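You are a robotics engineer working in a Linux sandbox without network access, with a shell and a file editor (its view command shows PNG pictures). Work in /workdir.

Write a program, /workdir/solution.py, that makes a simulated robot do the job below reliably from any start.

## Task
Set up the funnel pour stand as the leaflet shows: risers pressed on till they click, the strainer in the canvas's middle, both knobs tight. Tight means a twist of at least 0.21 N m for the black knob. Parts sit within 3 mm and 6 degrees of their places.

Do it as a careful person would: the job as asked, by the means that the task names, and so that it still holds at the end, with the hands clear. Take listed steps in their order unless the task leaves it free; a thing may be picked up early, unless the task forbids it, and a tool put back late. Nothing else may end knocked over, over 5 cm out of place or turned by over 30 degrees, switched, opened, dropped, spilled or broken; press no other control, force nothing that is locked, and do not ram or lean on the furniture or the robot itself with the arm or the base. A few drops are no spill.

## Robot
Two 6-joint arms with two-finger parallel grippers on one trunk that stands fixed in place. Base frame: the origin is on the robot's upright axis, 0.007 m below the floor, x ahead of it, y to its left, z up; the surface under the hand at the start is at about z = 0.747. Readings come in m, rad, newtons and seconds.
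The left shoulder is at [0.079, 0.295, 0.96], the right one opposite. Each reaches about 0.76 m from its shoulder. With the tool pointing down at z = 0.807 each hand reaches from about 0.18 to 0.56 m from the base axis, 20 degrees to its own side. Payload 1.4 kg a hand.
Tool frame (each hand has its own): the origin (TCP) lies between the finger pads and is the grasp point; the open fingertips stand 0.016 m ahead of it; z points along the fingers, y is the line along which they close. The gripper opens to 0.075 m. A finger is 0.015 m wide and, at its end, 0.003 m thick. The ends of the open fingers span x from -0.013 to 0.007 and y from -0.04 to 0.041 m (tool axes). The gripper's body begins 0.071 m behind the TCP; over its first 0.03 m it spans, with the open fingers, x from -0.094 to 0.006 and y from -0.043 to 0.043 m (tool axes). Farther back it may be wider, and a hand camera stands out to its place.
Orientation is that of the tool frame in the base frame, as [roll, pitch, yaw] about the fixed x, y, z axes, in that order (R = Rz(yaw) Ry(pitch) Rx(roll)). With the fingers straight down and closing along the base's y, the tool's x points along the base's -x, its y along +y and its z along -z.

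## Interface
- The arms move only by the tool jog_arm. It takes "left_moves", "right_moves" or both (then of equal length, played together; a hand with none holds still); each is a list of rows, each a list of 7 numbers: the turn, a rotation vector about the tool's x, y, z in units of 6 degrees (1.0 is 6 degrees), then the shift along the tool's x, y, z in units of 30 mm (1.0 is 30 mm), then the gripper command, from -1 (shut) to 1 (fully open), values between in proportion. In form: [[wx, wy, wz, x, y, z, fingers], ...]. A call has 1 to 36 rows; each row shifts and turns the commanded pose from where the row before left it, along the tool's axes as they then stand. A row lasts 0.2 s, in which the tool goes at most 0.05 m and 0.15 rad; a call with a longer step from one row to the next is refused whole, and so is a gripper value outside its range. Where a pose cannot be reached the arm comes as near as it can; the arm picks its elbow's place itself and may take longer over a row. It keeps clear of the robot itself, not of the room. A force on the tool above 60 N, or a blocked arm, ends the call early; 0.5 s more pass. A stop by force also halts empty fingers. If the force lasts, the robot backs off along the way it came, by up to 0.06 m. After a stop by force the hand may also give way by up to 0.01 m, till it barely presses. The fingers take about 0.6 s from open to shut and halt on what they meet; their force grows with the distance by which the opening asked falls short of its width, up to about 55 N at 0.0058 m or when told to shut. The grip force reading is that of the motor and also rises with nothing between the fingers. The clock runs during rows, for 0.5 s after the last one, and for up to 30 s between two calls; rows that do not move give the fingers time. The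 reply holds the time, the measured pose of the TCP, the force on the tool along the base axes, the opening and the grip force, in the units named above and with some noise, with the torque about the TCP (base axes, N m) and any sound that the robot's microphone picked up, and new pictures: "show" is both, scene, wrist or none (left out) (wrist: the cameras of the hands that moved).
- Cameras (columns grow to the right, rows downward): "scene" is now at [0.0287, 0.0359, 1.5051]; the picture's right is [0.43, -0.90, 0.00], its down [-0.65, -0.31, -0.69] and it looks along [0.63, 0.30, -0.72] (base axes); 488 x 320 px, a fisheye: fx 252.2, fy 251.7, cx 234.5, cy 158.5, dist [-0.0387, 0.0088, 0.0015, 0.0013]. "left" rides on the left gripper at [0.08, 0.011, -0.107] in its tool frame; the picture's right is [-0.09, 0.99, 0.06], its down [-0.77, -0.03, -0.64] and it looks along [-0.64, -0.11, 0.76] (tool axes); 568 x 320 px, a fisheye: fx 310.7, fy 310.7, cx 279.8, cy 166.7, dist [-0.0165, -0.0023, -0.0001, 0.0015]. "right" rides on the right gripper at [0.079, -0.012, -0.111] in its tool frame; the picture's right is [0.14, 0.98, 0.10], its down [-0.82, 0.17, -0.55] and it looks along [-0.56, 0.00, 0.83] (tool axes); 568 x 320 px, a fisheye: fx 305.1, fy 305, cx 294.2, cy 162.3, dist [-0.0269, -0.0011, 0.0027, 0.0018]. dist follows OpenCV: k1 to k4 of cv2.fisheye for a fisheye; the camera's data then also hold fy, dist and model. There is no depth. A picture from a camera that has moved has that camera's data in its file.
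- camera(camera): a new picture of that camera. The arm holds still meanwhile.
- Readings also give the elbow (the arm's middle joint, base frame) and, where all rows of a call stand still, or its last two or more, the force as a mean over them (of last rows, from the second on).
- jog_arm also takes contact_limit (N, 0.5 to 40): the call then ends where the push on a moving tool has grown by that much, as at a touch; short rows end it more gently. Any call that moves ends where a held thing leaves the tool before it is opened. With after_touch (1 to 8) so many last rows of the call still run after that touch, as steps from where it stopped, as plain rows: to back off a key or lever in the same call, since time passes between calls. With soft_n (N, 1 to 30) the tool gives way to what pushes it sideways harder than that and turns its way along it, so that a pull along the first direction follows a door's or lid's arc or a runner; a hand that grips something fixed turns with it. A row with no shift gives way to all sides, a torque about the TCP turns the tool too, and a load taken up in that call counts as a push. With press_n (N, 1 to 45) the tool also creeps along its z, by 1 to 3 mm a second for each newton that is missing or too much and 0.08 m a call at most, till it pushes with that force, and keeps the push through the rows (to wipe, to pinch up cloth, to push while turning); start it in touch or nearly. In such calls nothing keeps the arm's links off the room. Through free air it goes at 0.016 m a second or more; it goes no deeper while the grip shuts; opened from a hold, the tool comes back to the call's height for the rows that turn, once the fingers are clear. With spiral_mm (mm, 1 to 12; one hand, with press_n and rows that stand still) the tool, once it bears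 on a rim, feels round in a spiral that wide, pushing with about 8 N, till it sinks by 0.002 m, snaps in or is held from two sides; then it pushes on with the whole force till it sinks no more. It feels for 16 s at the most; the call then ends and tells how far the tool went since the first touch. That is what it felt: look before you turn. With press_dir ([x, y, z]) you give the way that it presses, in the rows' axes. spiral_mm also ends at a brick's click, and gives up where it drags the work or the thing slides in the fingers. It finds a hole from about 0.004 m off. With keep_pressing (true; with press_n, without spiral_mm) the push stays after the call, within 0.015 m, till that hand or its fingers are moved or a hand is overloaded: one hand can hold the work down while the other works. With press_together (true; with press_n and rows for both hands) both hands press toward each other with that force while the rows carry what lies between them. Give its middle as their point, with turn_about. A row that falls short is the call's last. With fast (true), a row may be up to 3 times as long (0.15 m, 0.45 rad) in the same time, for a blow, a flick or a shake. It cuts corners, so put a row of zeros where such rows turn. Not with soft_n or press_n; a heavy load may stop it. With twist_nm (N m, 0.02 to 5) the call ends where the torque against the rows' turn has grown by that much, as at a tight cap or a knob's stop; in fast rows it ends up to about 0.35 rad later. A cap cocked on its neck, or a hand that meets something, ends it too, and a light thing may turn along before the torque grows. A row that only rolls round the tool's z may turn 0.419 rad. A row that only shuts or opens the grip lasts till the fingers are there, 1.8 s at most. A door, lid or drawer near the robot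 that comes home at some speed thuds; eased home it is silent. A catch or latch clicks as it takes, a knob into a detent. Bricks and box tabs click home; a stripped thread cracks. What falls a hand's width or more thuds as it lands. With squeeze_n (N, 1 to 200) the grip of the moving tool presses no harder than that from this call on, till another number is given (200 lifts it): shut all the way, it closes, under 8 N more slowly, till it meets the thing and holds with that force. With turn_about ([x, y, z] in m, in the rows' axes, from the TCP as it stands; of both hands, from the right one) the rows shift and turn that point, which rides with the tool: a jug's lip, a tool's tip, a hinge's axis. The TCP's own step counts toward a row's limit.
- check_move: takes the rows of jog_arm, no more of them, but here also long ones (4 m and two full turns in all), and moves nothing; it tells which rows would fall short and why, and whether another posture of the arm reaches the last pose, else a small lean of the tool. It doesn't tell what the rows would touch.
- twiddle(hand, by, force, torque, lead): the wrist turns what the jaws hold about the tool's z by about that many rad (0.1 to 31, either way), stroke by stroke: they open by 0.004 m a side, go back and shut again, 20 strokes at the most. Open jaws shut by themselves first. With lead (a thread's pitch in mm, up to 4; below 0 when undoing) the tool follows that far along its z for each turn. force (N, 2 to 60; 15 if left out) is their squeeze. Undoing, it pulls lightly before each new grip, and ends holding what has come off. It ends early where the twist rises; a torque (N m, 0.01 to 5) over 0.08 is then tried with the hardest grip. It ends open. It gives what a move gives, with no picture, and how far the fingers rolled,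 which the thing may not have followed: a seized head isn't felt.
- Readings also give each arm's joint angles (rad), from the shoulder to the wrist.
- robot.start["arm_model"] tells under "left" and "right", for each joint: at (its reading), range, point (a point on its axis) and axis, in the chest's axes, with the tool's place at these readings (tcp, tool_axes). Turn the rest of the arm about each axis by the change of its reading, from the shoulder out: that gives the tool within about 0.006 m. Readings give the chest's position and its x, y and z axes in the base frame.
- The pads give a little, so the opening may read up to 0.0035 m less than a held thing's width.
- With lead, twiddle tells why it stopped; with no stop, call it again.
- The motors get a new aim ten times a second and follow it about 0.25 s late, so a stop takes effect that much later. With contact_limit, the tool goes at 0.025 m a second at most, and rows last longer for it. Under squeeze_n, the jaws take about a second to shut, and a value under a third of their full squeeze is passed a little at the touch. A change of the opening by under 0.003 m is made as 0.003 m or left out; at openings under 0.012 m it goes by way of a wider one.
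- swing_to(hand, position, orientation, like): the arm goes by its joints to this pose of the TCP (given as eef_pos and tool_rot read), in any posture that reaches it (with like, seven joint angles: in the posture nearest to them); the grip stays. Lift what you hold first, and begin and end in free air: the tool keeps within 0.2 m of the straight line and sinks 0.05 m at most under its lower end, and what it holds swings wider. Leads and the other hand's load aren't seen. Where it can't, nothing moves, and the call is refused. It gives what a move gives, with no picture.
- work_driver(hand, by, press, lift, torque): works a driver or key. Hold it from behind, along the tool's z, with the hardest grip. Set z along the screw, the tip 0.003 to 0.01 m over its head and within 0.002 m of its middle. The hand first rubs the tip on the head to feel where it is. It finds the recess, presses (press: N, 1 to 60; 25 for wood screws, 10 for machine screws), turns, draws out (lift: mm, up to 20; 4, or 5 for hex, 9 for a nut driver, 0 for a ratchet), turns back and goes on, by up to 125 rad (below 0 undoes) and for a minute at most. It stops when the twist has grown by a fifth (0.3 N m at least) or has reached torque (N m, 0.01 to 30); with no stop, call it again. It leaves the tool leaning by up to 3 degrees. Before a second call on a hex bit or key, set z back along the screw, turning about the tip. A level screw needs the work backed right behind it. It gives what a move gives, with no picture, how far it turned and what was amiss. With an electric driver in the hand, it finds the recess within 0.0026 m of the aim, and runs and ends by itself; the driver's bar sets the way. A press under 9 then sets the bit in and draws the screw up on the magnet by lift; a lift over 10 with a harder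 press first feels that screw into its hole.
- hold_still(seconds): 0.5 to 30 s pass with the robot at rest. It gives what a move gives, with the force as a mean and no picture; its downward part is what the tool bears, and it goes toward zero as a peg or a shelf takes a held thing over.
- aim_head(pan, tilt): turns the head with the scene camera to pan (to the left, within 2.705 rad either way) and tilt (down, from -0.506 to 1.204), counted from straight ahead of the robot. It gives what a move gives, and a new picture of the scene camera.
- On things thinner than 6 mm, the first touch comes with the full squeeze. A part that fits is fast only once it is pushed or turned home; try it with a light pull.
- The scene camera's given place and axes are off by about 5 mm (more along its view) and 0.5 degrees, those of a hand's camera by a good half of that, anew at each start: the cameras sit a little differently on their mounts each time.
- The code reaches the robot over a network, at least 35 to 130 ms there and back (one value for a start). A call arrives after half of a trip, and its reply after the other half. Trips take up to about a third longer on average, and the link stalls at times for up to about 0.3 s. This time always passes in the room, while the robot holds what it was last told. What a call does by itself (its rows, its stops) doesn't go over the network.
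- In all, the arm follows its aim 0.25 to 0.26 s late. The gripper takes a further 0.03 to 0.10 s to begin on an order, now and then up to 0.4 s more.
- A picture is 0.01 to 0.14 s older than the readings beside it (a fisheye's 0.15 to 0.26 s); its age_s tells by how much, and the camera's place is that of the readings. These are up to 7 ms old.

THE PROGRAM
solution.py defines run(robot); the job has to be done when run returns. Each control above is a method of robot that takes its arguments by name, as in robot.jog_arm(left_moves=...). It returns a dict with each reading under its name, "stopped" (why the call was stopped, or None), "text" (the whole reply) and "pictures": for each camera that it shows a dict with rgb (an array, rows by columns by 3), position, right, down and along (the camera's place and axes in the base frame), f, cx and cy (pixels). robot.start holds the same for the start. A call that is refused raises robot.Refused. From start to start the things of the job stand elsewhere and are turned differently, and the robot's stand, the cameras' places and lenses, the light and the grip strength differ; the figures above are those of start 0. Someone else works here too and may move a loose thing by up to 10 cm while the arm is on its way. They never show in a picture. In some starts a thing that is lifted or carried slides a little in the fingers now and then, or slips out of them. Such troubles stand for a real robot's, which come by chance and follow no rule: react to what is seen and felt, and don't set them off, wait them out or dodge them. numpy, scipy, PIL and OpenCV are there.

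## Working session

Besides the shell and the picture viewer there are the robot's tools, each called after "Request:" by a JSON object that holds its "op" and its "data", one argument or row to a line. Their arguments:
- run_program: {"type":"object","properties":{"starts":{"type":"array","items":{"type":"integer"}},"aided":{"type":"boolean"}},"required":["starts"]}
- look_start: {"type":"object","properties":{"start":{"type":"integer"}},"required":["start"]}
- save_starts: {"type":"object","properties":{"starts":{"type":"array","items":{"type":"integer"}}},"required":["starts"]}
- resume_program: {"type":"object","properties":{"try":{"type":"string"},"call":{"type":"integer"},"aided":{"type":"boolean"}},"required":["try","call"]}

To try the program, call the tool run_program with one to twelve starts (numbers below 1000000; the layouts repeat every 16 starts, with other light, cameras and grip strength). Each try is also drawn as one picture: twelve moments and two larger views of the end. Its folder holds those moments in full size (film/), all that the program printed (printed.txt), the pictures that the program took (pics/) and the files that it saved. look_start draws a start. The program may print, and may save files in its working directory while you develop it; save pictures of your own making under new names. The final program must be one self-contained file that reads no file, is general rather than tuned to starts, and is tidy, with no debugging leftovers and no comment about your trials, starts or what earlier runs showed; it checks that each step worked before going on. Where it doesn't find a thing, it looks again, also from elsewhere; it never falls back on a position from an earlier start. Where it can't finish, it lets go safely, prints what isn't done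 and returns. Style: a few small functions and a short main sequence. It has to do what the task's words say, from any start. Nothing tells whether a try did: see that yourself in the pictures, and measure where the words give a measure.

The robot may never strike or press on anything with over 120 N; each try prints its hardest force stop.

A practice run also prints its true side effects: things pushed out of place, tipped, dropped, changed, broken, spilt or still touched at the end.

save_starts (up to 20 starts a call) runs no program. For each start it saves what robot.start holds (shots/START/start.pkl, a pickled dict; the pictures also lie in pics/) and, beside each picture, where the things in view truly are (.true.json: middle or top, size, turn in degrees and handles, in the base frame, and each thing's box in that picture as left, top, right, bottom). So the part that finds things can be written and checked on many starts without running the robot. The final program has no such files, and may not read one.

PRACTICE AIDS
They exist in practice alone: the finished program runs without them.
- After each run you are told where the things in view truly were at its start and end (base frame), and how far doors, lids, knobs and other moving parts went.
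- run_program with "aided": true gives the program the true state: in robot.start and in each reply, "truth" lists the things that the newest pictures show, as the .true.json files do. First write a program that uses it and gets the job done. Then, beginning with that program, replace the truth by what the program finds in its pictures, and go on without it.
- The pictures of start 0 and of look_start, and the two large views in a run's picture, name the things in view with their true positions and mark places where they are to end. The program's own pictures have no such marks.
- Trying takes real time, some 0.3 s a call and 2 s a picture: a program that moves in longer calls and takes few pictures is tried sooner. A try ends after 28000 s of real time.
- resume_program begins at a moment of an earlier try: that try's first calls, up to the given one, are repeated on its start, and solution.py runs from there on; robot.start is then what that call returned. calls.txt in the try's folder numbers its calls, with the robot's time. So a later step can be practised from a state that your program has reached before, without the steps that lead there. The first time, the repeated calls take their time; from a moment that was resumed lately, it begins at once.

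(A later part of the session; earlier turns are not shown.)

View /tmp/m1.png

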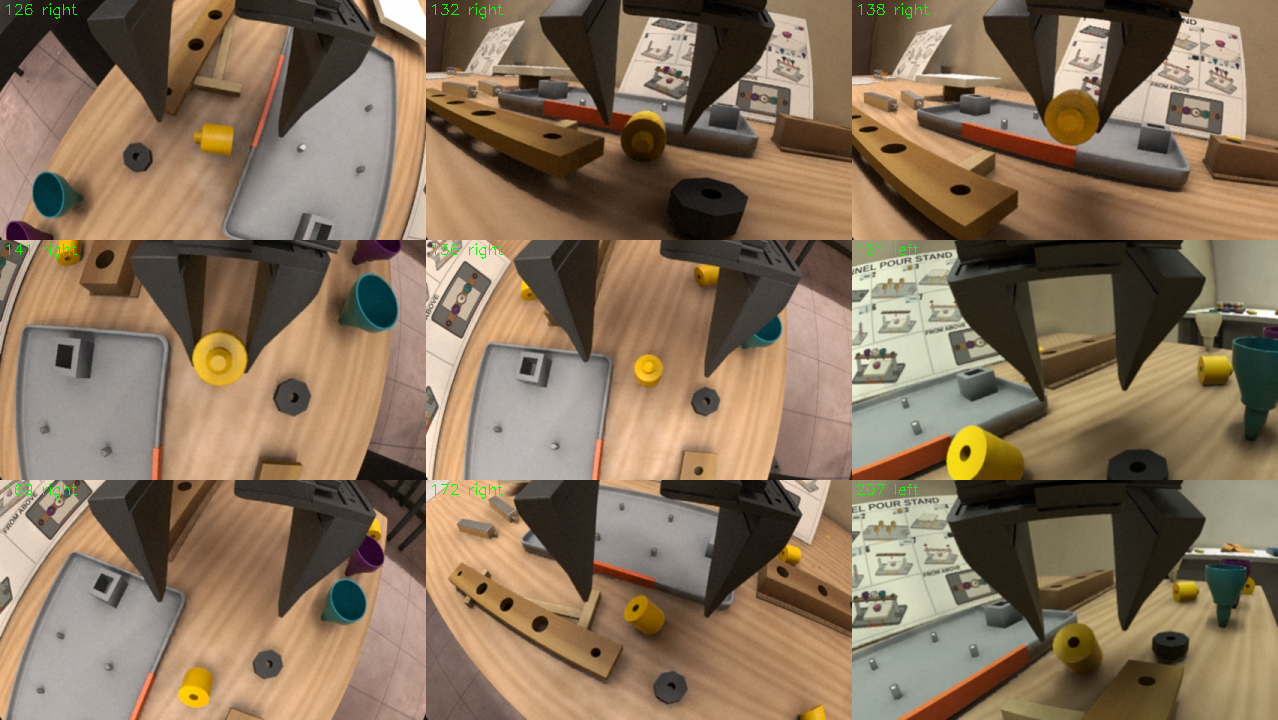

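View /tmp/m.png

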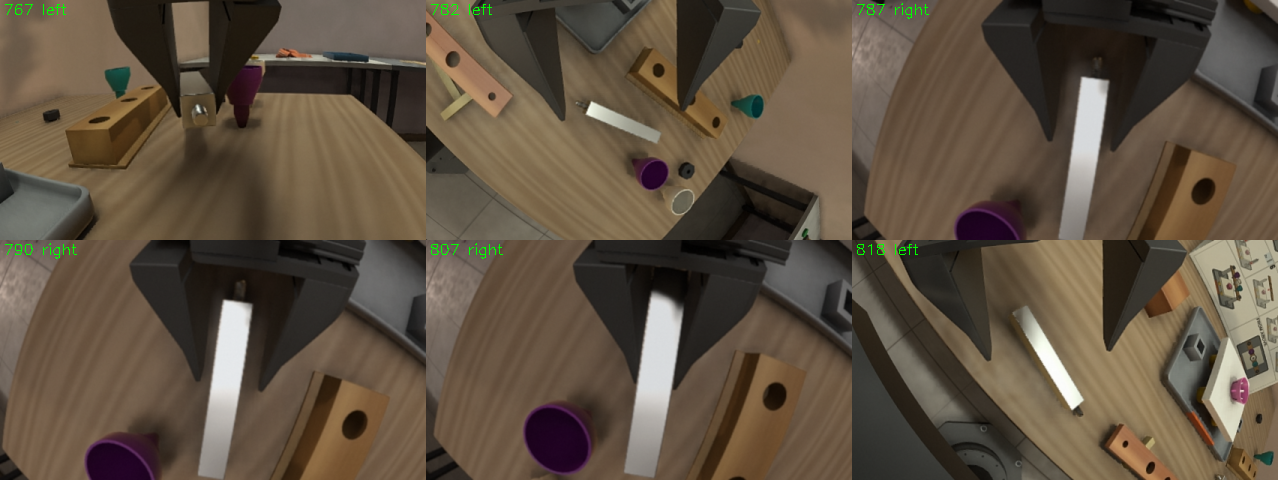

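```bash
cd /workdir && wc -l src/*.py && cat src/c_models.py src/d_arm.py
```

```text
  195 src/a_geom.py
  230 src/b_view.py
  163 src/c_models.py
  268 src/d_arm.py
  266 src/e_bench.py
   97 src/f_plan.py
  238 src/g_hands.py
  278 src/h_steps.py
   96 src/i_main.py
 1831 total


# ---------------------------------------------------------------- the robot's shape and joints

FINGER_OUTLINE = np.array([(6.0, 23.1, -63), (8.2, 22.3, -52.7), (7.6, 6.35, -12.9), (7.4, 1.8, 13.4),
                           (5.5, 0.05, 16.85), (-7.15, -0.45, 13.3), (-41.7, 1.2, -27.4)])
FINGER_TIP = np.array([(7, 0, 16), (7, 2, 16), (-7, 0, 15), (-7, 2, 15), (7, 2, -65), (7, 14, -65), (-74, 2, -65)])
FINGER_ROOT = np.array([(7.5, 1, -12), (7.5, 6, -12), (8, 23, -53), (8, 23, -70), (8, 3, -70), (-40, 3, -70)])
FINGERS = {side: Shape([piece * [1, side, 1] for piece in (FINGER_TIP, FINGER_ROOT)]) for side in (1, -1)}
SLIDE = Shape([box((-94, -18), 58, (-90, -60)), box((-20, 8), (-60, 0), (-80, -61))])
LINKS = [Shape([box((-100, -20), 40, (-30, 270))], step=1000), Shape([box((-80, 36), 38, (-36, 110))], step=1000),
         Shape([box((-80, -8), 36, (-200, -80)), box((0, 100), 30, (-136, -95))], step=1000), Shape([box(36, 40, (0, 300))], step=1000)]

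# Balls (x, y, z, radius) that fill the moving parts, for keeping clear of things.
FINGER_BALLS = MM * np.array([(5, 1, 14, 2), (-5, 1, 13, 2), (3.5, 1, 4, 3.5), (-11, 1, 4, 3.5), (2, 2, -8, 5),
                              (-10, 2, -8, 5), (-20, 2, -8, 5), (0, 5, -22, 7), (-16, 4, -22, 6), (-31, 3, -22, 6),
                              (-2, 8, -38, 10), (-24, 7, -38, 9), (-44, 4, -38, 8), (-4, 12, -56, 12),
                              (-30, 11, -56, 11), (-58, 9, -56, 10), (-84, 6, -66, 10)])
HAND_BALLS = MM * np.array([(x, y, -80, 15) for x in (-79, -44, -9) for y in (-31, 0, 31)]
                           + [(x, y, -70, 10) for x in (-84, -56, -28, -2) for y in (-49, 49)]
                           + [(-44, 0, z, 31) for z in (-110, -140, -170)]
                           + [(20, 0, -105, 14), (50, 0, -110, 14), (84, -12, -118, 16), (84, 12, -118, 16)])
WRIST_BALLS = MM * np.array([(0, 0, 0, 36), (-20, 0, 40, 34), (-45, 0, 74, 34)])
FOREARM_BALLS = MM * np.array([(-60, 0, z, 33) for z in (60, 110, 160, 205)])
UPPER_ARM_BALLS = MM * np.array([(0, 0, z, 38) for z in (155, 210, 264)])
TRUNK = Shape([box(172, 430, (700, 856))] + [lathe((85, 850), (85, 990), x=60, y=y, sides=12) for y in (-300, 300)], step=1000)

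JOINT_LOW = np.array([-2.583, -1.535, 0.3, -1.535, 0.035, -2.059])
JOINT_HIGH = np.array([3.019, 2.059, 3.054, 1.535, 3.106, 2.059])
UPRIGHT, DOWN = np.eye(4), turn(np.pi * Y)


def hand_blockers(tool, width):
    return [(SLIDE, tool)] + [(FINGERS[side], tool @ shift(side * width / 2 * Y)) for side in FINGERS]


def finger_outline(width):
    return Shape([], [((FINGER_OUTLINE + width / MM / 2 * Y) * [1, side, 1], X) for side in (1, -1)], step=2)


def links(side, q):
    """The poses of forearm, wrist, tool and upper arm at joint angles q, for the right (side 1) or left (-1) arm."""
    q = np.moveaxis(q, -1, 0)
    shoulder = shift(0.06, -0.3 * side, 0.96) @ spin(Z, side * q[0]) @ shift(0.02 * X) @ spin(Y, q[1])
    forearm = shoulder @ shift(0.264 * Z) @ spin(Y, q[2])
    wrist = forearm @ shift(-0.06, 0, 0.245) @ spin(Y, q[3])
    roll = wrist @ shift(0.074 * Z) @ spin(X, side * (q[4] - np.pi / 2)) @ spin(Z, side * q[5])
    return forearm, wrist, roll @ shift(0.044, 0, 0.1663), shoulder


def joint_angles(side, tool):
    """The inverse of links. A pose out of reach gives an elbow angle below its limit."""
    R = tool[..., :3, :3]
    x, y, z = np.moveaxis(tool[..., :3, 3] - R @ [0.044, 0, 0.1663] - [0.06, -0.3 * side, 0.96], -1, 0)
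    bearing = np.arctan2(y, x)
    R = spin(Z, -bearing)[..., :3, :3] @ R
    pitch = np.arctan2(R[..., 0, 2], R[..., 2, 2]) % (2 * np.pi)
    yaw, roll = -np.arcsin(R[..., 1, 2].clip(-1, 1)), np.arctan2(R[..., 1, 0], R[..., 1, 1])
    out, up = np.hypot(x, y) - 0.02 - 0.074 * np.sin(pitch), z - 0.074 * np.cos(pitch)
    upper, fore = 0.264, np.hypot(0.06, 0.245)
    bend = np.arccos(((out ** 2 + up ** 2 - upper ** 2 - fore ** 2) / (2 * upper * fore)).clip(-1, 1))
    shoulder = np.arctan2(out, up) - np.arctan2(fore * np.sin(bend), upper + fore * np.cos(bend))
    elbow = bend + np.arctan2(0.06, 0.245)
    return np.stack([side * bearing, shoulder, elbow, pitch - shoulder - elbow, np.pi / 2 + side * yaw, side * roll], -1)


def strain(q):
    """A cost that grows as joints near their limits."""
    room = np.minimum(q - JOINT_LOW, JOINT_HIGH - q)
    return np.where(room.min(axis=-1) > 0.05, np.maximum([0.25, 0.25, 0.7, 0.25, 0.25, 0.25] - room, 0) ** 2 @ [40, 40, 14, 40, 40, 40], np.inf)


# ---------------------------------------------------------------- the kit

def grips(points, tilts, depth, leans=(0,)):
    """Tool poses in a part's frame that close along its y on a point, depth ahead of the TCP."""
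    return np.array([shift(np.array(point) * MM) @ spin(X, lean * DEG) @ spin(Y, tilt * DEG) @ DOWN @ shift(-depth * MM * Z)
                     for point in points for lean in leans for tilt in tilts])


def lying(tilt, height, middle):
    """A resting pose: the part's axis tilted, with the point at `middle` along it at `height`."""
    return shift(height * MM * Z) @ spin(Y, tilt * DEG) @ shift(-middle * MM * Z)


def prised(dip):
    """The pose of a canvas in shut fingers that dip, against a level one that prises them apart."""
    tip = np.array([CANVAS_BITE - 75, 0, 17]) * MM
    return shift(tip) @ spin(Y, dip) @ shift(-tip - (CANVAS_BITE * np.sin(dip) + 17 * (np.cos(dip) - 1)) / 2 * MM * Z)


class Kind:
    """What is known of a sort of thing. `sides` counts its equal turns about its own z."""

    def __init__(self, shape, sides, rests=(UPRIGHT,), grips=None, squeeze=200):
        self.shape, self.sides, self.grips, self.squeeze = shape, sides, grips, squeeze
        self.spare, self.weight, self.foot = 0.016, 0.0, np.zeros(3)
        self.play = np.array([2 * MM, 0.7 * MM, 2 * MM, 0.015, 0.06, 0.015])
        self.spins = self.turns = spin(Z, np.arange(sides) * 2 * np.pi / sides)
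        self.rests, self.steady, self.drops, self.swivel, self.sways = rests, rests[:1], self.spins, 0, []
        self.body = self.detail = shape

    def width(self, grips):
        return np.ptp(apply(inv(grips), self.shape.corners)[..., 1], axis=-1)


ROUND = 24
PAN_FLOOR, POST_LENGTH, SPAN, PEG = 8.5, 126.0, 125.0, 42.0
PAN_FITTINGS = ([box((s * SPAN - 17, s * SPAN + 17), 17, (PAN_FLOOR, 34)) for s in (-1, 1)]
                + [lathe((4.05, PAN_FLOOR), (4.05, 18.2), x=a * PEG, y=b * PEG, sides=12) for a in (-1, 1) for b in (-1, 1)]
                + [box(60, (-95.4, -90.3), (11.6, 20))])
SOCKET_MOUTHS = [hole(14.55, 34, x=s * SPAN, sides=4) for s in (-1, 1)]
PAN_RIM = np.vstack([lathe((10, 0), (12, 17), (11, 19), x=a * 142.3, y=b * 82.8, sides=16) for a in (-1, 1) for b in (-1, 1)])
PAN_DETAIL = Shape(PAN_FITTINGS, SOCKET_MOUTHS, step=3)
PAN_BODY = Shape([*PAN_FITTINGS, box(155, 95, (0, PAN_FLOOR))]
                 + [box(*span, (0, 20)) * [s, s, 1] for s in (-1, 1) for span in ((155, (89, 95)), ((149, 155), 95))])
PAN = Kind(Shape(PAN_FITTINGS, SOCKET_MOUTHS, [PAN_RIM], step=8), 1)
STAND = Kind(Shape([box(100, 30, (0, 4)), box(100, 22, (4, 36))], [hole(10, 36, x=x) for x in (-70, 0, 70)], step=8, bold=2), 2)
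LEAFLET = Kind(Shape([np.array([(x, y, z) for y in (-210, 210) for x, z in ((-67, 0), (67, 265), (67, 0))], float)], step=12), 1)
REST = Kind(Shape([box(35, 35, (0, 50))], step=6), 4)
TRESTLE = Kind(Shape([box(84, 6, (0, 14))] + [box((x - 6, x + 6), 30, (0, 14)) for x in (-90, 90)], step=8), 2)

RISER = Kind(Shape([lathe((15, 0), (15, 30)), lathe((6.7, 30), (6.7, 36.5), (3.8, 39))], [hole(4.5, 0, -Z)]), ROUND,
             [lying(90, 15, 19.5), UPRIGHT], np.concatenate([grips([(0, 0, 18)], np.arange(-135, 136, 7.5), 7),
                                                   shift(19.5 * MM * Z) @ spin(X, [-np.pi / 2, np.pi / 2]) @ shift(-8 * MM * Z)]))
KNOB = Kind(Shape([lathe((15.8, 5), (15.8, 16), sides=8), lathe((9, 0), (9, 5))], [hole(4.1, 16), hole(4.1, 0, -Z)]), 8,
            [UPRIGHT], grips([(0, 0, 11.5)], np.arange(-67.5, 46, 7.5), 9.5), 30)
STRAINER = Kind(Shape([lathe((18.6, 0), (25.8, 24.5))]), ROUND,
                [UPRIGHT], grips([(0, 0, 24)], np.arange(-60, 53, 7.5), 5), 7)
FUNNEL = Kind(Shape([lathe((3.8, 0), (8.9, 16), (8.9, 25)), lathe((12.4, 25), (12.4, 27), (23, 51), (23, 66))]), ROUND,
              [UPRIGHT, lying(71, 14.3, 33), lying(180, 33, 33)], grips([(0, 0, 58)], np.arange(-120, 121, 7.5), 4), 30)
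POST = Kind(Shape([box(9.6, 9.6, (0, POST_LENGTH)), lathe((3.7, POST_LENGTH), (3.6, 142), sides=12)], step=6), 4,
            [lying(90, 10, 71)], np.concatenate([grips([(0, 0, 65), (0, 0, 90), (0, 0, 112)], np.arange(-130, 131, 5), 10.5),
                                              grips([(0, 0, 20), (0, 0, 40)], (-115, -90, -65, 65, 90, 115), 10.5)]))
BRIDGE = Kind(Shape([box(145, 17.8, (0, 10))], [hole(4.5, 10, x=x) for x in (-SPAN, SPAN)]
                    + [hole(9.6, 10, x=x) for x in (-56, 0, 56)], step=8, bold=3), 2,
              [shift(14 * MM * Z), UPRIGHT], np.concatenate([grips([(-66, 0, 6)], np.arange(-45, 31, 7.5), 11),
                                                             grips([(-66, 0, 6)], np.arange(-30, -7, 7.5), 11, (-10, 10, -16, 16))]))
CANVAS_BITE = 23  # by which the fingertips reach over the canvas's edge; any deeper, they would wedge its rest in the frame
CANVAS_EDGE = [shift((CANVAS_BITE - 91) * MM, y * MM, 8.5 * MM) @ spin(Z, yaw * DEG) @ spin(Y, np.pi / 2) @ spin(Z, roll * DEG)
               for y in (-10, 0, 10) for yaw in range(-30, 31, 15) for roll in (-90, 90)]
CANVAS = Kind(Shape([box(75, 75, (0, 17))], step=8), 4, [shift(36 * MM * Z)], np.array(CANVAS_EDGE), 30)
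CANVAS.spins = np.array([side @ prised(dip * DEG) for side in CANVAS.spins for dip in (15, 20, 25, 30, 35)])
CANVAS.spare, BRIDGE.foot = 0.028, -SPAN * MM * X
RISER.drops = np.array([side @ shift(abs(tilt) * 0.25 * MM * Z) @ spin(Y, tilt * DEG)
                        for side in RISER.spins for tilt in (0, -15, 15, -22.5, 22.5)])
KNOB.sways, BRIDGE.sways = spin(Z, [-0.4, -0.86]), [shift(BRIDGE.foot + 0.024 * Z) @ spin(Y, -0.1) @ shift(-BRIDGE.foot)]
PAN.body, PAN.detail, FUNNEL.detail = PAN_BODY, PAN_DETAIL, Shape(FUNNEL.shape.pieces, [hole(21.5, 66)])
POST.weight, BRIDGE.weight, CANVAS.weight = 1.2, 0.6, 0.6
POST.play = BRIDGE.play = POST.play * [0.6, 0.5, 0.6, 0.5, 0.1, 0.5]
FUNNEL.play = FUNNEL.play * [1, 1.5, 1, 3, 1.5, 3]
POST.swivel = BRIDGE.swivel = CANVAS.swivel = FUNNEL.swivel = 9
RISER.steady, FUNNEL.steady, BRIDGE.steady, CANVAS.steady = RISER.rests, FUNNEL.rests[1:2], [], []

# Colours: the lowest and highest redness, yellowness and brightness against the table.
WHITE, BLACK = ((-0.1, -0.1, -0.5), (0.16, 0.24, 2)), ((-0.1, -0.15, -3), (0.16, 0.2, -0.5))
YELLOW, WOOD = ((0.05, 0.8, -0.6), (0.4, 4, 2)), ((0.1, 0.2, -1.0), (0.6, 1.4, 0.5))
PINK, PURPLE = ((0.45, -0.2, -0.5), (1.1, 0.3, 1)), ((0.45, -1.2, -3), (2.0, -0.05, -0.3))
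TEAL, PALE = ((-2.5, -1.2, -3), (-0.5, -0.1, 0.2)), ((-0.1, -0.1, -0.7), (0.25, 0.36, 2))
KIT = [("leaflet", LEAFLET, WHITE), ("drip pan", PAN, WHITE), ("canvas", CANVAS, WHITE), ("bridge", BRIDGE, WOOD),
       ("funnel stand", STAND, WOOD), ("strainer", STRAINER, PINK), ("purple funnel", FUNNEL, PURPLE),
       ("teal funnel", FUNNEL, TEAL), *[("riser", RISER, YELLOW)] * 4, *[("post", POST, WHITE)] * 2,
       ("white funnel", FUNNEL, PALE), *[("knob", KNOB, BLACK)] * 2]


# ---------------------------------------------------------------- the arms

OPEN = 0.075
FRICTION = np.array([6.5, 6, 7, 9, 11, 11]) / 1000  # rad by which a joint's command leads before it moves
LOAD_FRICTION, DROOP = np.array([(0, 46, 32, 60, 60, 0), (0, 10, 27, 0, 0, 0)]) / 1000  # the same, per metre of gravity's lever
PLAY = np.array([3.5, 2.1, 0.6, 1.4, 2.5, 1.5]) / 1000  # rad by which a motor leads its link
STIFFNESS = np.array([80, 80, 80, 10, 10, 10])  # N m per rad of lead
FINENESS = np.array([10, 10, 10, 1, 1, 1])  # of the tool's readings, against those of the joints
NEAR = np.array([0.8 * MM, 0.8 * MM, 2.2 * MM, 0.025, 0.025, 0.012])  # how far off the tool counts as there
BERTH, HEADROOM = 0.035, 0.1  # where it can, the hand keeps so far from what tips easily, and so high over the table
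LONGEST_LEAD = 0.228  # by which the commanded pose may lie off the tool
# The hand is lifted by the shoulder, by the elbow, or by both while it swings off to its own side.
RAISES = np.array([(0, -0.1, 0, 0.1, 0, 0), (0, 0, -0.12, 0.12, 0, 0), (-0.09, -0.04, -0.03, 0.07, 0, 0)])
OUTLOOKS = np.array([spin(Z, yaw * DEG) @ spin(X, lean * DEG) @ spin(Y, tilt * DEG) @ DOWN
                     for yaw in range(0, 360, 15) for tilt in range(-30, 46, 15) for lean in range(-60, 61, 20)])


class Failure(Exception):
    """The job can't be finished."""


class Trouble(Failure):
    """A step didn't work; the part's job starts over from a fresh look."""


class Arm:
    """One arm. Joint angles q are as its motors read them; tool poses are where the tool truly is."""

    def __init__(self, robot, name, bench):
        self.robot, self.name, self.bench = robot, name, bench
        self.side = 1 if name == "right" else -1
        self.error, self.q, self.held, self.hold = np.zeros(9), np.zeros(6), None, None
        self.note(robot.start)
        self.aim, self.opening, self.view = self.motors, OPEN, View(robot.start["pictures"][name])
        self.parked = joint_angles(self.side, shift(0.16, -0.54 * self.side, 1.0) @ spin(Z, -1.1 * self.side) @ DOWN)
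        self.mount = self.given_mount = inv(self.reading) @ self.view.pose

    def note(self, reply):
        self.reply, self.width = reply, reply[self.name + "_gripper_width"]
        self.bench.clicked |= "snap" in reply["text"]
        roll, pitch, yaw = reply[self.name + "_tool_rot"]
        self.reading = shift(reply[self.name + "_eef_pos"]) @ spin(Z, yaw) @ spin(Y, pitch) @ spin(X, roll)
        coarse = np.delete(reply[self.name + "_joint angles"], 2)
        slope = self.levers(coarse, (0, 0, 0)) * FINENESS
        self.motors = coarse + np.linalg.solve(slope @ slope.T + np.eye(6), slope @ (gap(links(self.side, coarse)[2], self.reading) * FINENESS))
        self.q = self.q.clip(self.motors - PLAY, self.motors + PLAY)
        if self.held:
            self.held.pose = self.tool @ self.hold

    def frames(self, q):
        return [shift(self.error[6:]) @ link for link in links(self.side, q + self.error[:6])]

    def joints(self, tool):
        return joint_angles(self.side, shift(-self.error[6:]) @ tool) - self.error[:6]

    @property
    def tool(self):
        return self.frames(self.q)[2]

    @property
    def body(self):
        return hand_blockers(self.tool, self.width) + list(zip(LINKS, self.frames(self.q)))

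    @property
    def other(self):
        return self.bench.arms[self.side > 0]

    @property
    def away(self):
        return abs(self.q - self.parked).max() < 0.2

    def levers(self, q, point=(-0.044, 0, -0.12)):
        """How a point in the tool's frame (by default the hand's middle) shifts and turns with each joint."""
        *moved, still = links(self.side, q + 1e-5 * np.eye(7, 6))[2] @ shift(point)
        return np.array([gap(still, pose) for pose in moved]) / 1e-5

    def drag(self, q):
        """The leads that the joints need against friction and against gravity."""
        lever = self.levers(q)[:, 2]
        load = self.held.kind.weight * self.levers(q, apply(self.hold, self.held.kind.shape.centre))[:, 2] if self.held else 0
        return FRICTION + LOAD_FRICTION * abs(lever), DROOP * lever + load / STIFFNESS

    def balls(self, q, opening, load=np.zeros((0, 4))):
        """The centres and radii of the balls that fill the arm at joint angles q."""
        forearm, wrist, tool, upper_arm = self.frames(q)
        half = np.multiply.outer(opening, shift(Y / 2) - np.eye(4))
        groups = ((tool, HAND_BALLS), (tool + tool @ half, FINGER_BALLS), (tool - tool @ half, FINGER_BALLS * [1, -1, 1, 1]),
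                  (wrist, WRIST_BALLS), (forearm, FOREARM_BALLS), (upper_arm, UPPER_ARM_BALLS), (tool, load))
        return np.concatenate([apply(pose, balls[:, :3]) for pose, balls in groups], axis=1), np.concatenate([balls[:, 3] for _, balls in groups])

    def effort(self, tools, opening, ignore=None, headroom=-BERTH):
        """A cost for each tool pose; infinite where it is out of reach or in something's way."""
        bench, q = self.bench, self.joints(tools)
        cost = strain(q)
        fine = np.isfinite(cost)
        if fine.any():
            balls = self.balls(q[fine], np.broadcast_to(opening, cost.shape)[fine])
            tight = np.maximum(1 - clearance(balls, bench.obstacles(ignore), 0.02, bench.table) / np.minimum(2 * MM + 1.2 * balls[1], 0.02), 0)
            cost[fine] += np.where(tight.max(axis=1) < 0.96, 4 * tight.max(axis=1) ** 3 + 0.5 * (tight ** 2).sum(axis=1), np.inf)
            cost[fine] += 10 * (1 - clearance(balls, bench.wobbly(ignore), BERTH, bench.table + headroom).min(axis=1) / BERTH) ** 2
        return cost

    def jog(self, aims, openings=None, **options):
        """Sends the commanded pose through these joint angles, one row each."""
        poses, openings = links(self.side, np.array([self.aim, *aims]))[2], openings or [self.opening] * len(aims)
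        rows = [np.r_[rotvec(step) / (6 * DEG), step[:3, 3] / 0.03, 2 * opening / OPEN - 1].round(9).tolist()
                for step, opening in zip(inv(poses[:-1]) @ poses[1:], openings)]
        self.aim, self.opening = aims[-1], openings[-1]
        for first in range(0, len(rows), 36):
            self.note(self.robot.jog_arm(**{self.name + "_moves": rows[first:first + 36]}, show="none", **options))
            if self.reply["stopped"]:
                why, self.aim = self.reply["stopped"], self.motors
                self.relax()
                raise Trouble(why)
            if "out of reach" in self.reply["text"]:
                self.relax()
                break
        return self.reply

    def ramp(self, aim, opening, **options):
        """Brings the command to these joint angles, then sets the fingers."""
        aims = np.linspace(self.aim, aim, 2 + int(abs(aim - self.aim).max() / 0.03))[1:]
        self.jog([*aims, aim], [self.opening] * len(aims) + [opening], **options)

    def relax(self):
        """Puts the commanded pose where the tool is."""
        with suppress(self.robot.Refused):
            aim, turned = self.motors, Rotation.from_matrix(self.reading[:3, :3]).as_euler("xyz")
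            self.note(self.robot.swing_to(hand=self.name, position=self.reading[:3, 3].tolist(), orientation=turned.tolist(),
                                          like=np.insert(self.q, 2, 0).tolist()))
            self.aim = aim

    def follow(self, path, pace=0.035, **options):
        """Moves through joint angles, at pace metres a row, with each joint's command leading by its friction and load."""
        aims, here = [self.aim], self.q
        friction, sag = self.drag(here)
        lead = (self.aim - here - sag).clip(-friction - 0.035, friction + 0.035) / friction
        for goal in path:
            sense = np.sign(goal - here) * (abs(goal - here) > 0.0012)
            lead += sense * np.maximum(1 - sense * lead, 0) * np.where(sense * lead > 0.5, 0.4, 1)
            lead[2] *= 1 if sense[2] else 0.5
            for q in np.linspace(here, goal, 2 + int(abs(goal - here).max() / 0.05)):
                friction, sag = self.drag(q)
                aims.append(q + lead * friction + sag)
            here = goal
        aims, self.q = np.array(aims), [self.q, *path][-2]
        poses = links(self.side, aims)[2]
        steps = np.array([gap(a, b) for a, b in zip(poses, poses[1:])])
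        along = np.r_[0, np.cumsum(np.maximum(norm(steps[:, :3], axis=1) / pace, norm(steps[:, 3:], axis=1) / min(0.13, 10 * pace)) + 1e-9)]
        marks = along[-1] - np.r_[np.arange(1.0, along[-1])[::-1], 0.4, 0.1, 0, 0]
        return self.jog(np.column_stack([np.interp(marks, along, joint) for joint in aims.T]), **options)

    def move(self, tool, pace=0.02, **options):
        """Moves the tool in a straight line."""
        step = gap(self.tool, tool)
        parts = np.linspace(0, 1, 2 + int(norm(step[:3]) / 0.03 + norm(step[3:]) / 0.2))[1:]
        return self.follow([self.joints(nudged(self.tool, step * part)) for part in parts], pace, **options)

    def way_to(self, goal, shyness=0.1, target=None):
        """The cost and the stops of a way to joint angles that keeps well clear of everything; shyness is of the other arm."""
        bench, load, other = self.bench, np.zeros((0, 4)), self.other.body
        if self.held:
            points = self.held.kind.shape.points
            load = np.insert(apply(self.hold, points[::1 + len(points) // 60]), 3, 2 * MM, axis=1)
        least, best = np.inf, None
        for (up, down), rise in itertools.product(sorted(itertools.product((0, 1, 2, 3, 5, 7), repeat=2), key=sum), RAISES):
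            if 0.02 * (up + down) < least:
                vias = [(q + k * rise).clip(JOINT_LOW + 0.04, JOINT_HIGH - 0.04) for q, k in ((self.q, up), (goal, down)) if k]
                path = [self.q, *vias, goal]
                q = np.vstack([np.linspace(a, b, 2 + int(abs(b - a).max() / 0.03))[1:] for a, b in zip(path, path[1:])])
                balls = self.balls(q, max(self.width, self.opening), load)
                room, apart, berth, height = (clearance(balls, *among).min(axis=1)[:-1] for among in (
                    (bench.obstacles(self.held), 0.05), (other, 0.09), (bench.wobbly(self.held, target), 0.07), ([], HEADROOM, bench.table)))
                risk = np.exp(-np.min([room, apart, berth - BERTH / 2, height], axis=0) / 0.007)
                cost = 0.02 * (up + down) + (risk + shyness * (1 - apart / 0.09) ** 3 + 0.15 * (1 - height / HEADROOM)).sum()
                if cost < least and len(room): ROOM[0] = (up, down, rise[:2], '%.3f %d/%d apart %.3f berth %.3f' % (room.min(), room.argmin(), len(room), apart.min(), berth.min()))
                least, best = min((least, best), (cost, path[1:]), key=lambda way: way[0])
        ROOM[1] = least
        return least, best

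    def travel(self, goal, target=None):
        """Goes to joint angles, which may be close to a target thing; where the other arm bars the way, gives it a wider berth."""
        self.bench.latest = self
        for shyness in 0.1, 2, 30:
            self.follow(self.way_to(goal, shyness, target)[1])
            if ROOM[1] > 1.5: log("TIGHT", ROOM[1], ROOM[0])
            self.relax()
            if abs(self.q - goal).max() < 0.15:
                return

    def trim(self, tool, near=NEAR):
        """A small move. The big joints go in jerks, so the wrist stands in for them where it can. Tells whether the tool was there already."""
        point = apply(self.hold, self.held.kind.foot) if self.held else 0.01 * Z
        miss, slope = gap(self.tool @ shift(point), tool @ shift(point)) / near, self.levers(self.q, point) / near
        if abs(miss).max() < 1:
            return True
        for used in (0, 0, 0), (0, 1, 0), (0, 1, 1), (1, 0, 0), (1, 1, 0):
            weighted = slope * np.r_[used, 1, 1, 1][:, None] * [3, 3, 1, 1, 1, 1]
            step = np.linalg.lstsq(weighted.T, miss * [3, 3, 1, 1, 1, 1], rcond=1e-4)[0]
            if abs(miss - step @ slope).max() < 0.9 and abs(step).max() < 0.08:
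                self.follow([self.q + step], 0.02)
                break
        else:
            used = (1, 1, 1)
            self.move(tool)
        log("    trim", used, miss * near * 1000, gap(self.tool @ shift(point), tool @ shift(point))[:3] * 1000, (self.aim - self.q - self.drag(self.q)[1]) / self.drag(self.q)[0])
        return False

    def settle(self, tool, near=NEAR):
        return any(self.trim(tool, near) for _ in range(9))

    def touch(self, tool, below, up=Z):
        """Lowers the tool toward a pose, and so far below it, till it bears on something. Returns its height over the pose."""
        heights = [np.inf] * 8
        for _ in range(40):
            heights.append(self.tool[2, 3] - tool[2, 3])
            friction, sag = self.drag(self.q)
            load = (self.aim - self.q - sag - 1.7 * friction)[1]
            slow, stuck = np.subtract([heights[-4], heights[-9]], heights[-1]) < 1.5 * MM
            if heights[-1] < -below or stuck or load > (-0.002 if slow else 0.01):
                break
            self.trim(shift((heights[-1] - 4 * MM) * up) @ tool, NEAR * [1, 1, 0.5, 2, 2, 2])
        return heights[-1]

    def push(self, base, force=0.0):
        """Pushes the held part down, from joint angles base. Far out, the arm only finds the force by leaning outward too."""
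        for slant in np.arange(0, 0.5, 0.02):
            aim = base + self.levers(base, self.hold[:3, 3])[:, :3] @ (slant * self.outward(self.reading[:3, 3]) - Z) * force / STIFFNESS
            if norm(gap(self.reading, links(self.side, aim)[2])[:3]) < LONGEST_LEAD:
                break
        if force: log("  slant", slant)
        self.ramp(aim, self.opening)

    def outward(self, point):
        return unit((point - [0.06, -0.3 * self.side, 0]) * [1, 1, 0])

    def grip(self, opening, squeeze=200):
        """Sets the fingers. The joints' leads are taken off, lest the arm creep on meanwhile."""
        self.ramp(self.motors + self.drag(self.q)[1], min(opening, OPEN), squeeze_n=squeeze)

    def look(self, *hints):
        """A picture from the hand's camera; it also tells how a held part sits in the fingers. Hints are other holds to try."""
        view = View(self.robot.camera(camera=self.name)["pictures"][self.name])
        if self.held and self.held.kind is not CANVAS:
            kind, view.pose, view.blockers = self.held.kind, self.mount, hand_blockers(np.eye(4), self.width)
            hold, score = track(view, kind.detail, self.hold, kind.play, 20)
            if score < 0.5:
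                spread = 0, 0, 0.007, 0, 2.5 * kind.play[4], 0
                slid, other = best_of(track(view, kind.detail, guess, kind.play, 20, spread) for guess in (self.hold, *hints))
                hold = slid if other > score + 0.1 else hold
            log("hold", score, gap(self.hold, hold) * 1000)
            self.hold, self.held.pose = hold, self.tool @ hold
        view.pose, view.blockers = self.tool @ self.mount, hand_blockers(self.tool, self.width) + self.other.body
        return view

    def outlooks(self, point, far, slant=0.0, penalty=lambda sights: 0):
        """Joint angles from which the camera sees a point beyond the fingertips, with a cost for each, the best first."""
        sight = unit(0.03 * Z - self.mount[:3, 3])
        tools = np.concatenate([shift(point) @ OUTLOOKS @ shift(-self.mount[:3, 3] - k * far * sight) for k in (1, 1.3, 1.7)])
        q, sights = self.joints(tools), tools[:, :3, :3] @ sight
        cost = np.repeat([0, 0.8, 2], len(OUTLOOKS)) + 0.15 * abs(q - self.q).max(axis=1)
        cost += (2 + 16 * slant) * (np.arccos(-sights[:, 2]) - slant) ** 2 + penalty(sights)
        best = np.argsort(cost + strain(q))[:600]
        cost = cost[best] + self.effort(shift(-0.02 * Z) @ tools[best], OPEN, None, HEADROOM - BERTH - 0.02) / 2 + strain(q[best]) / 2
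        order = np.argsort(cost)[:np.isfinite(cost).sum()]
        return q[best][order], cost[order]
```

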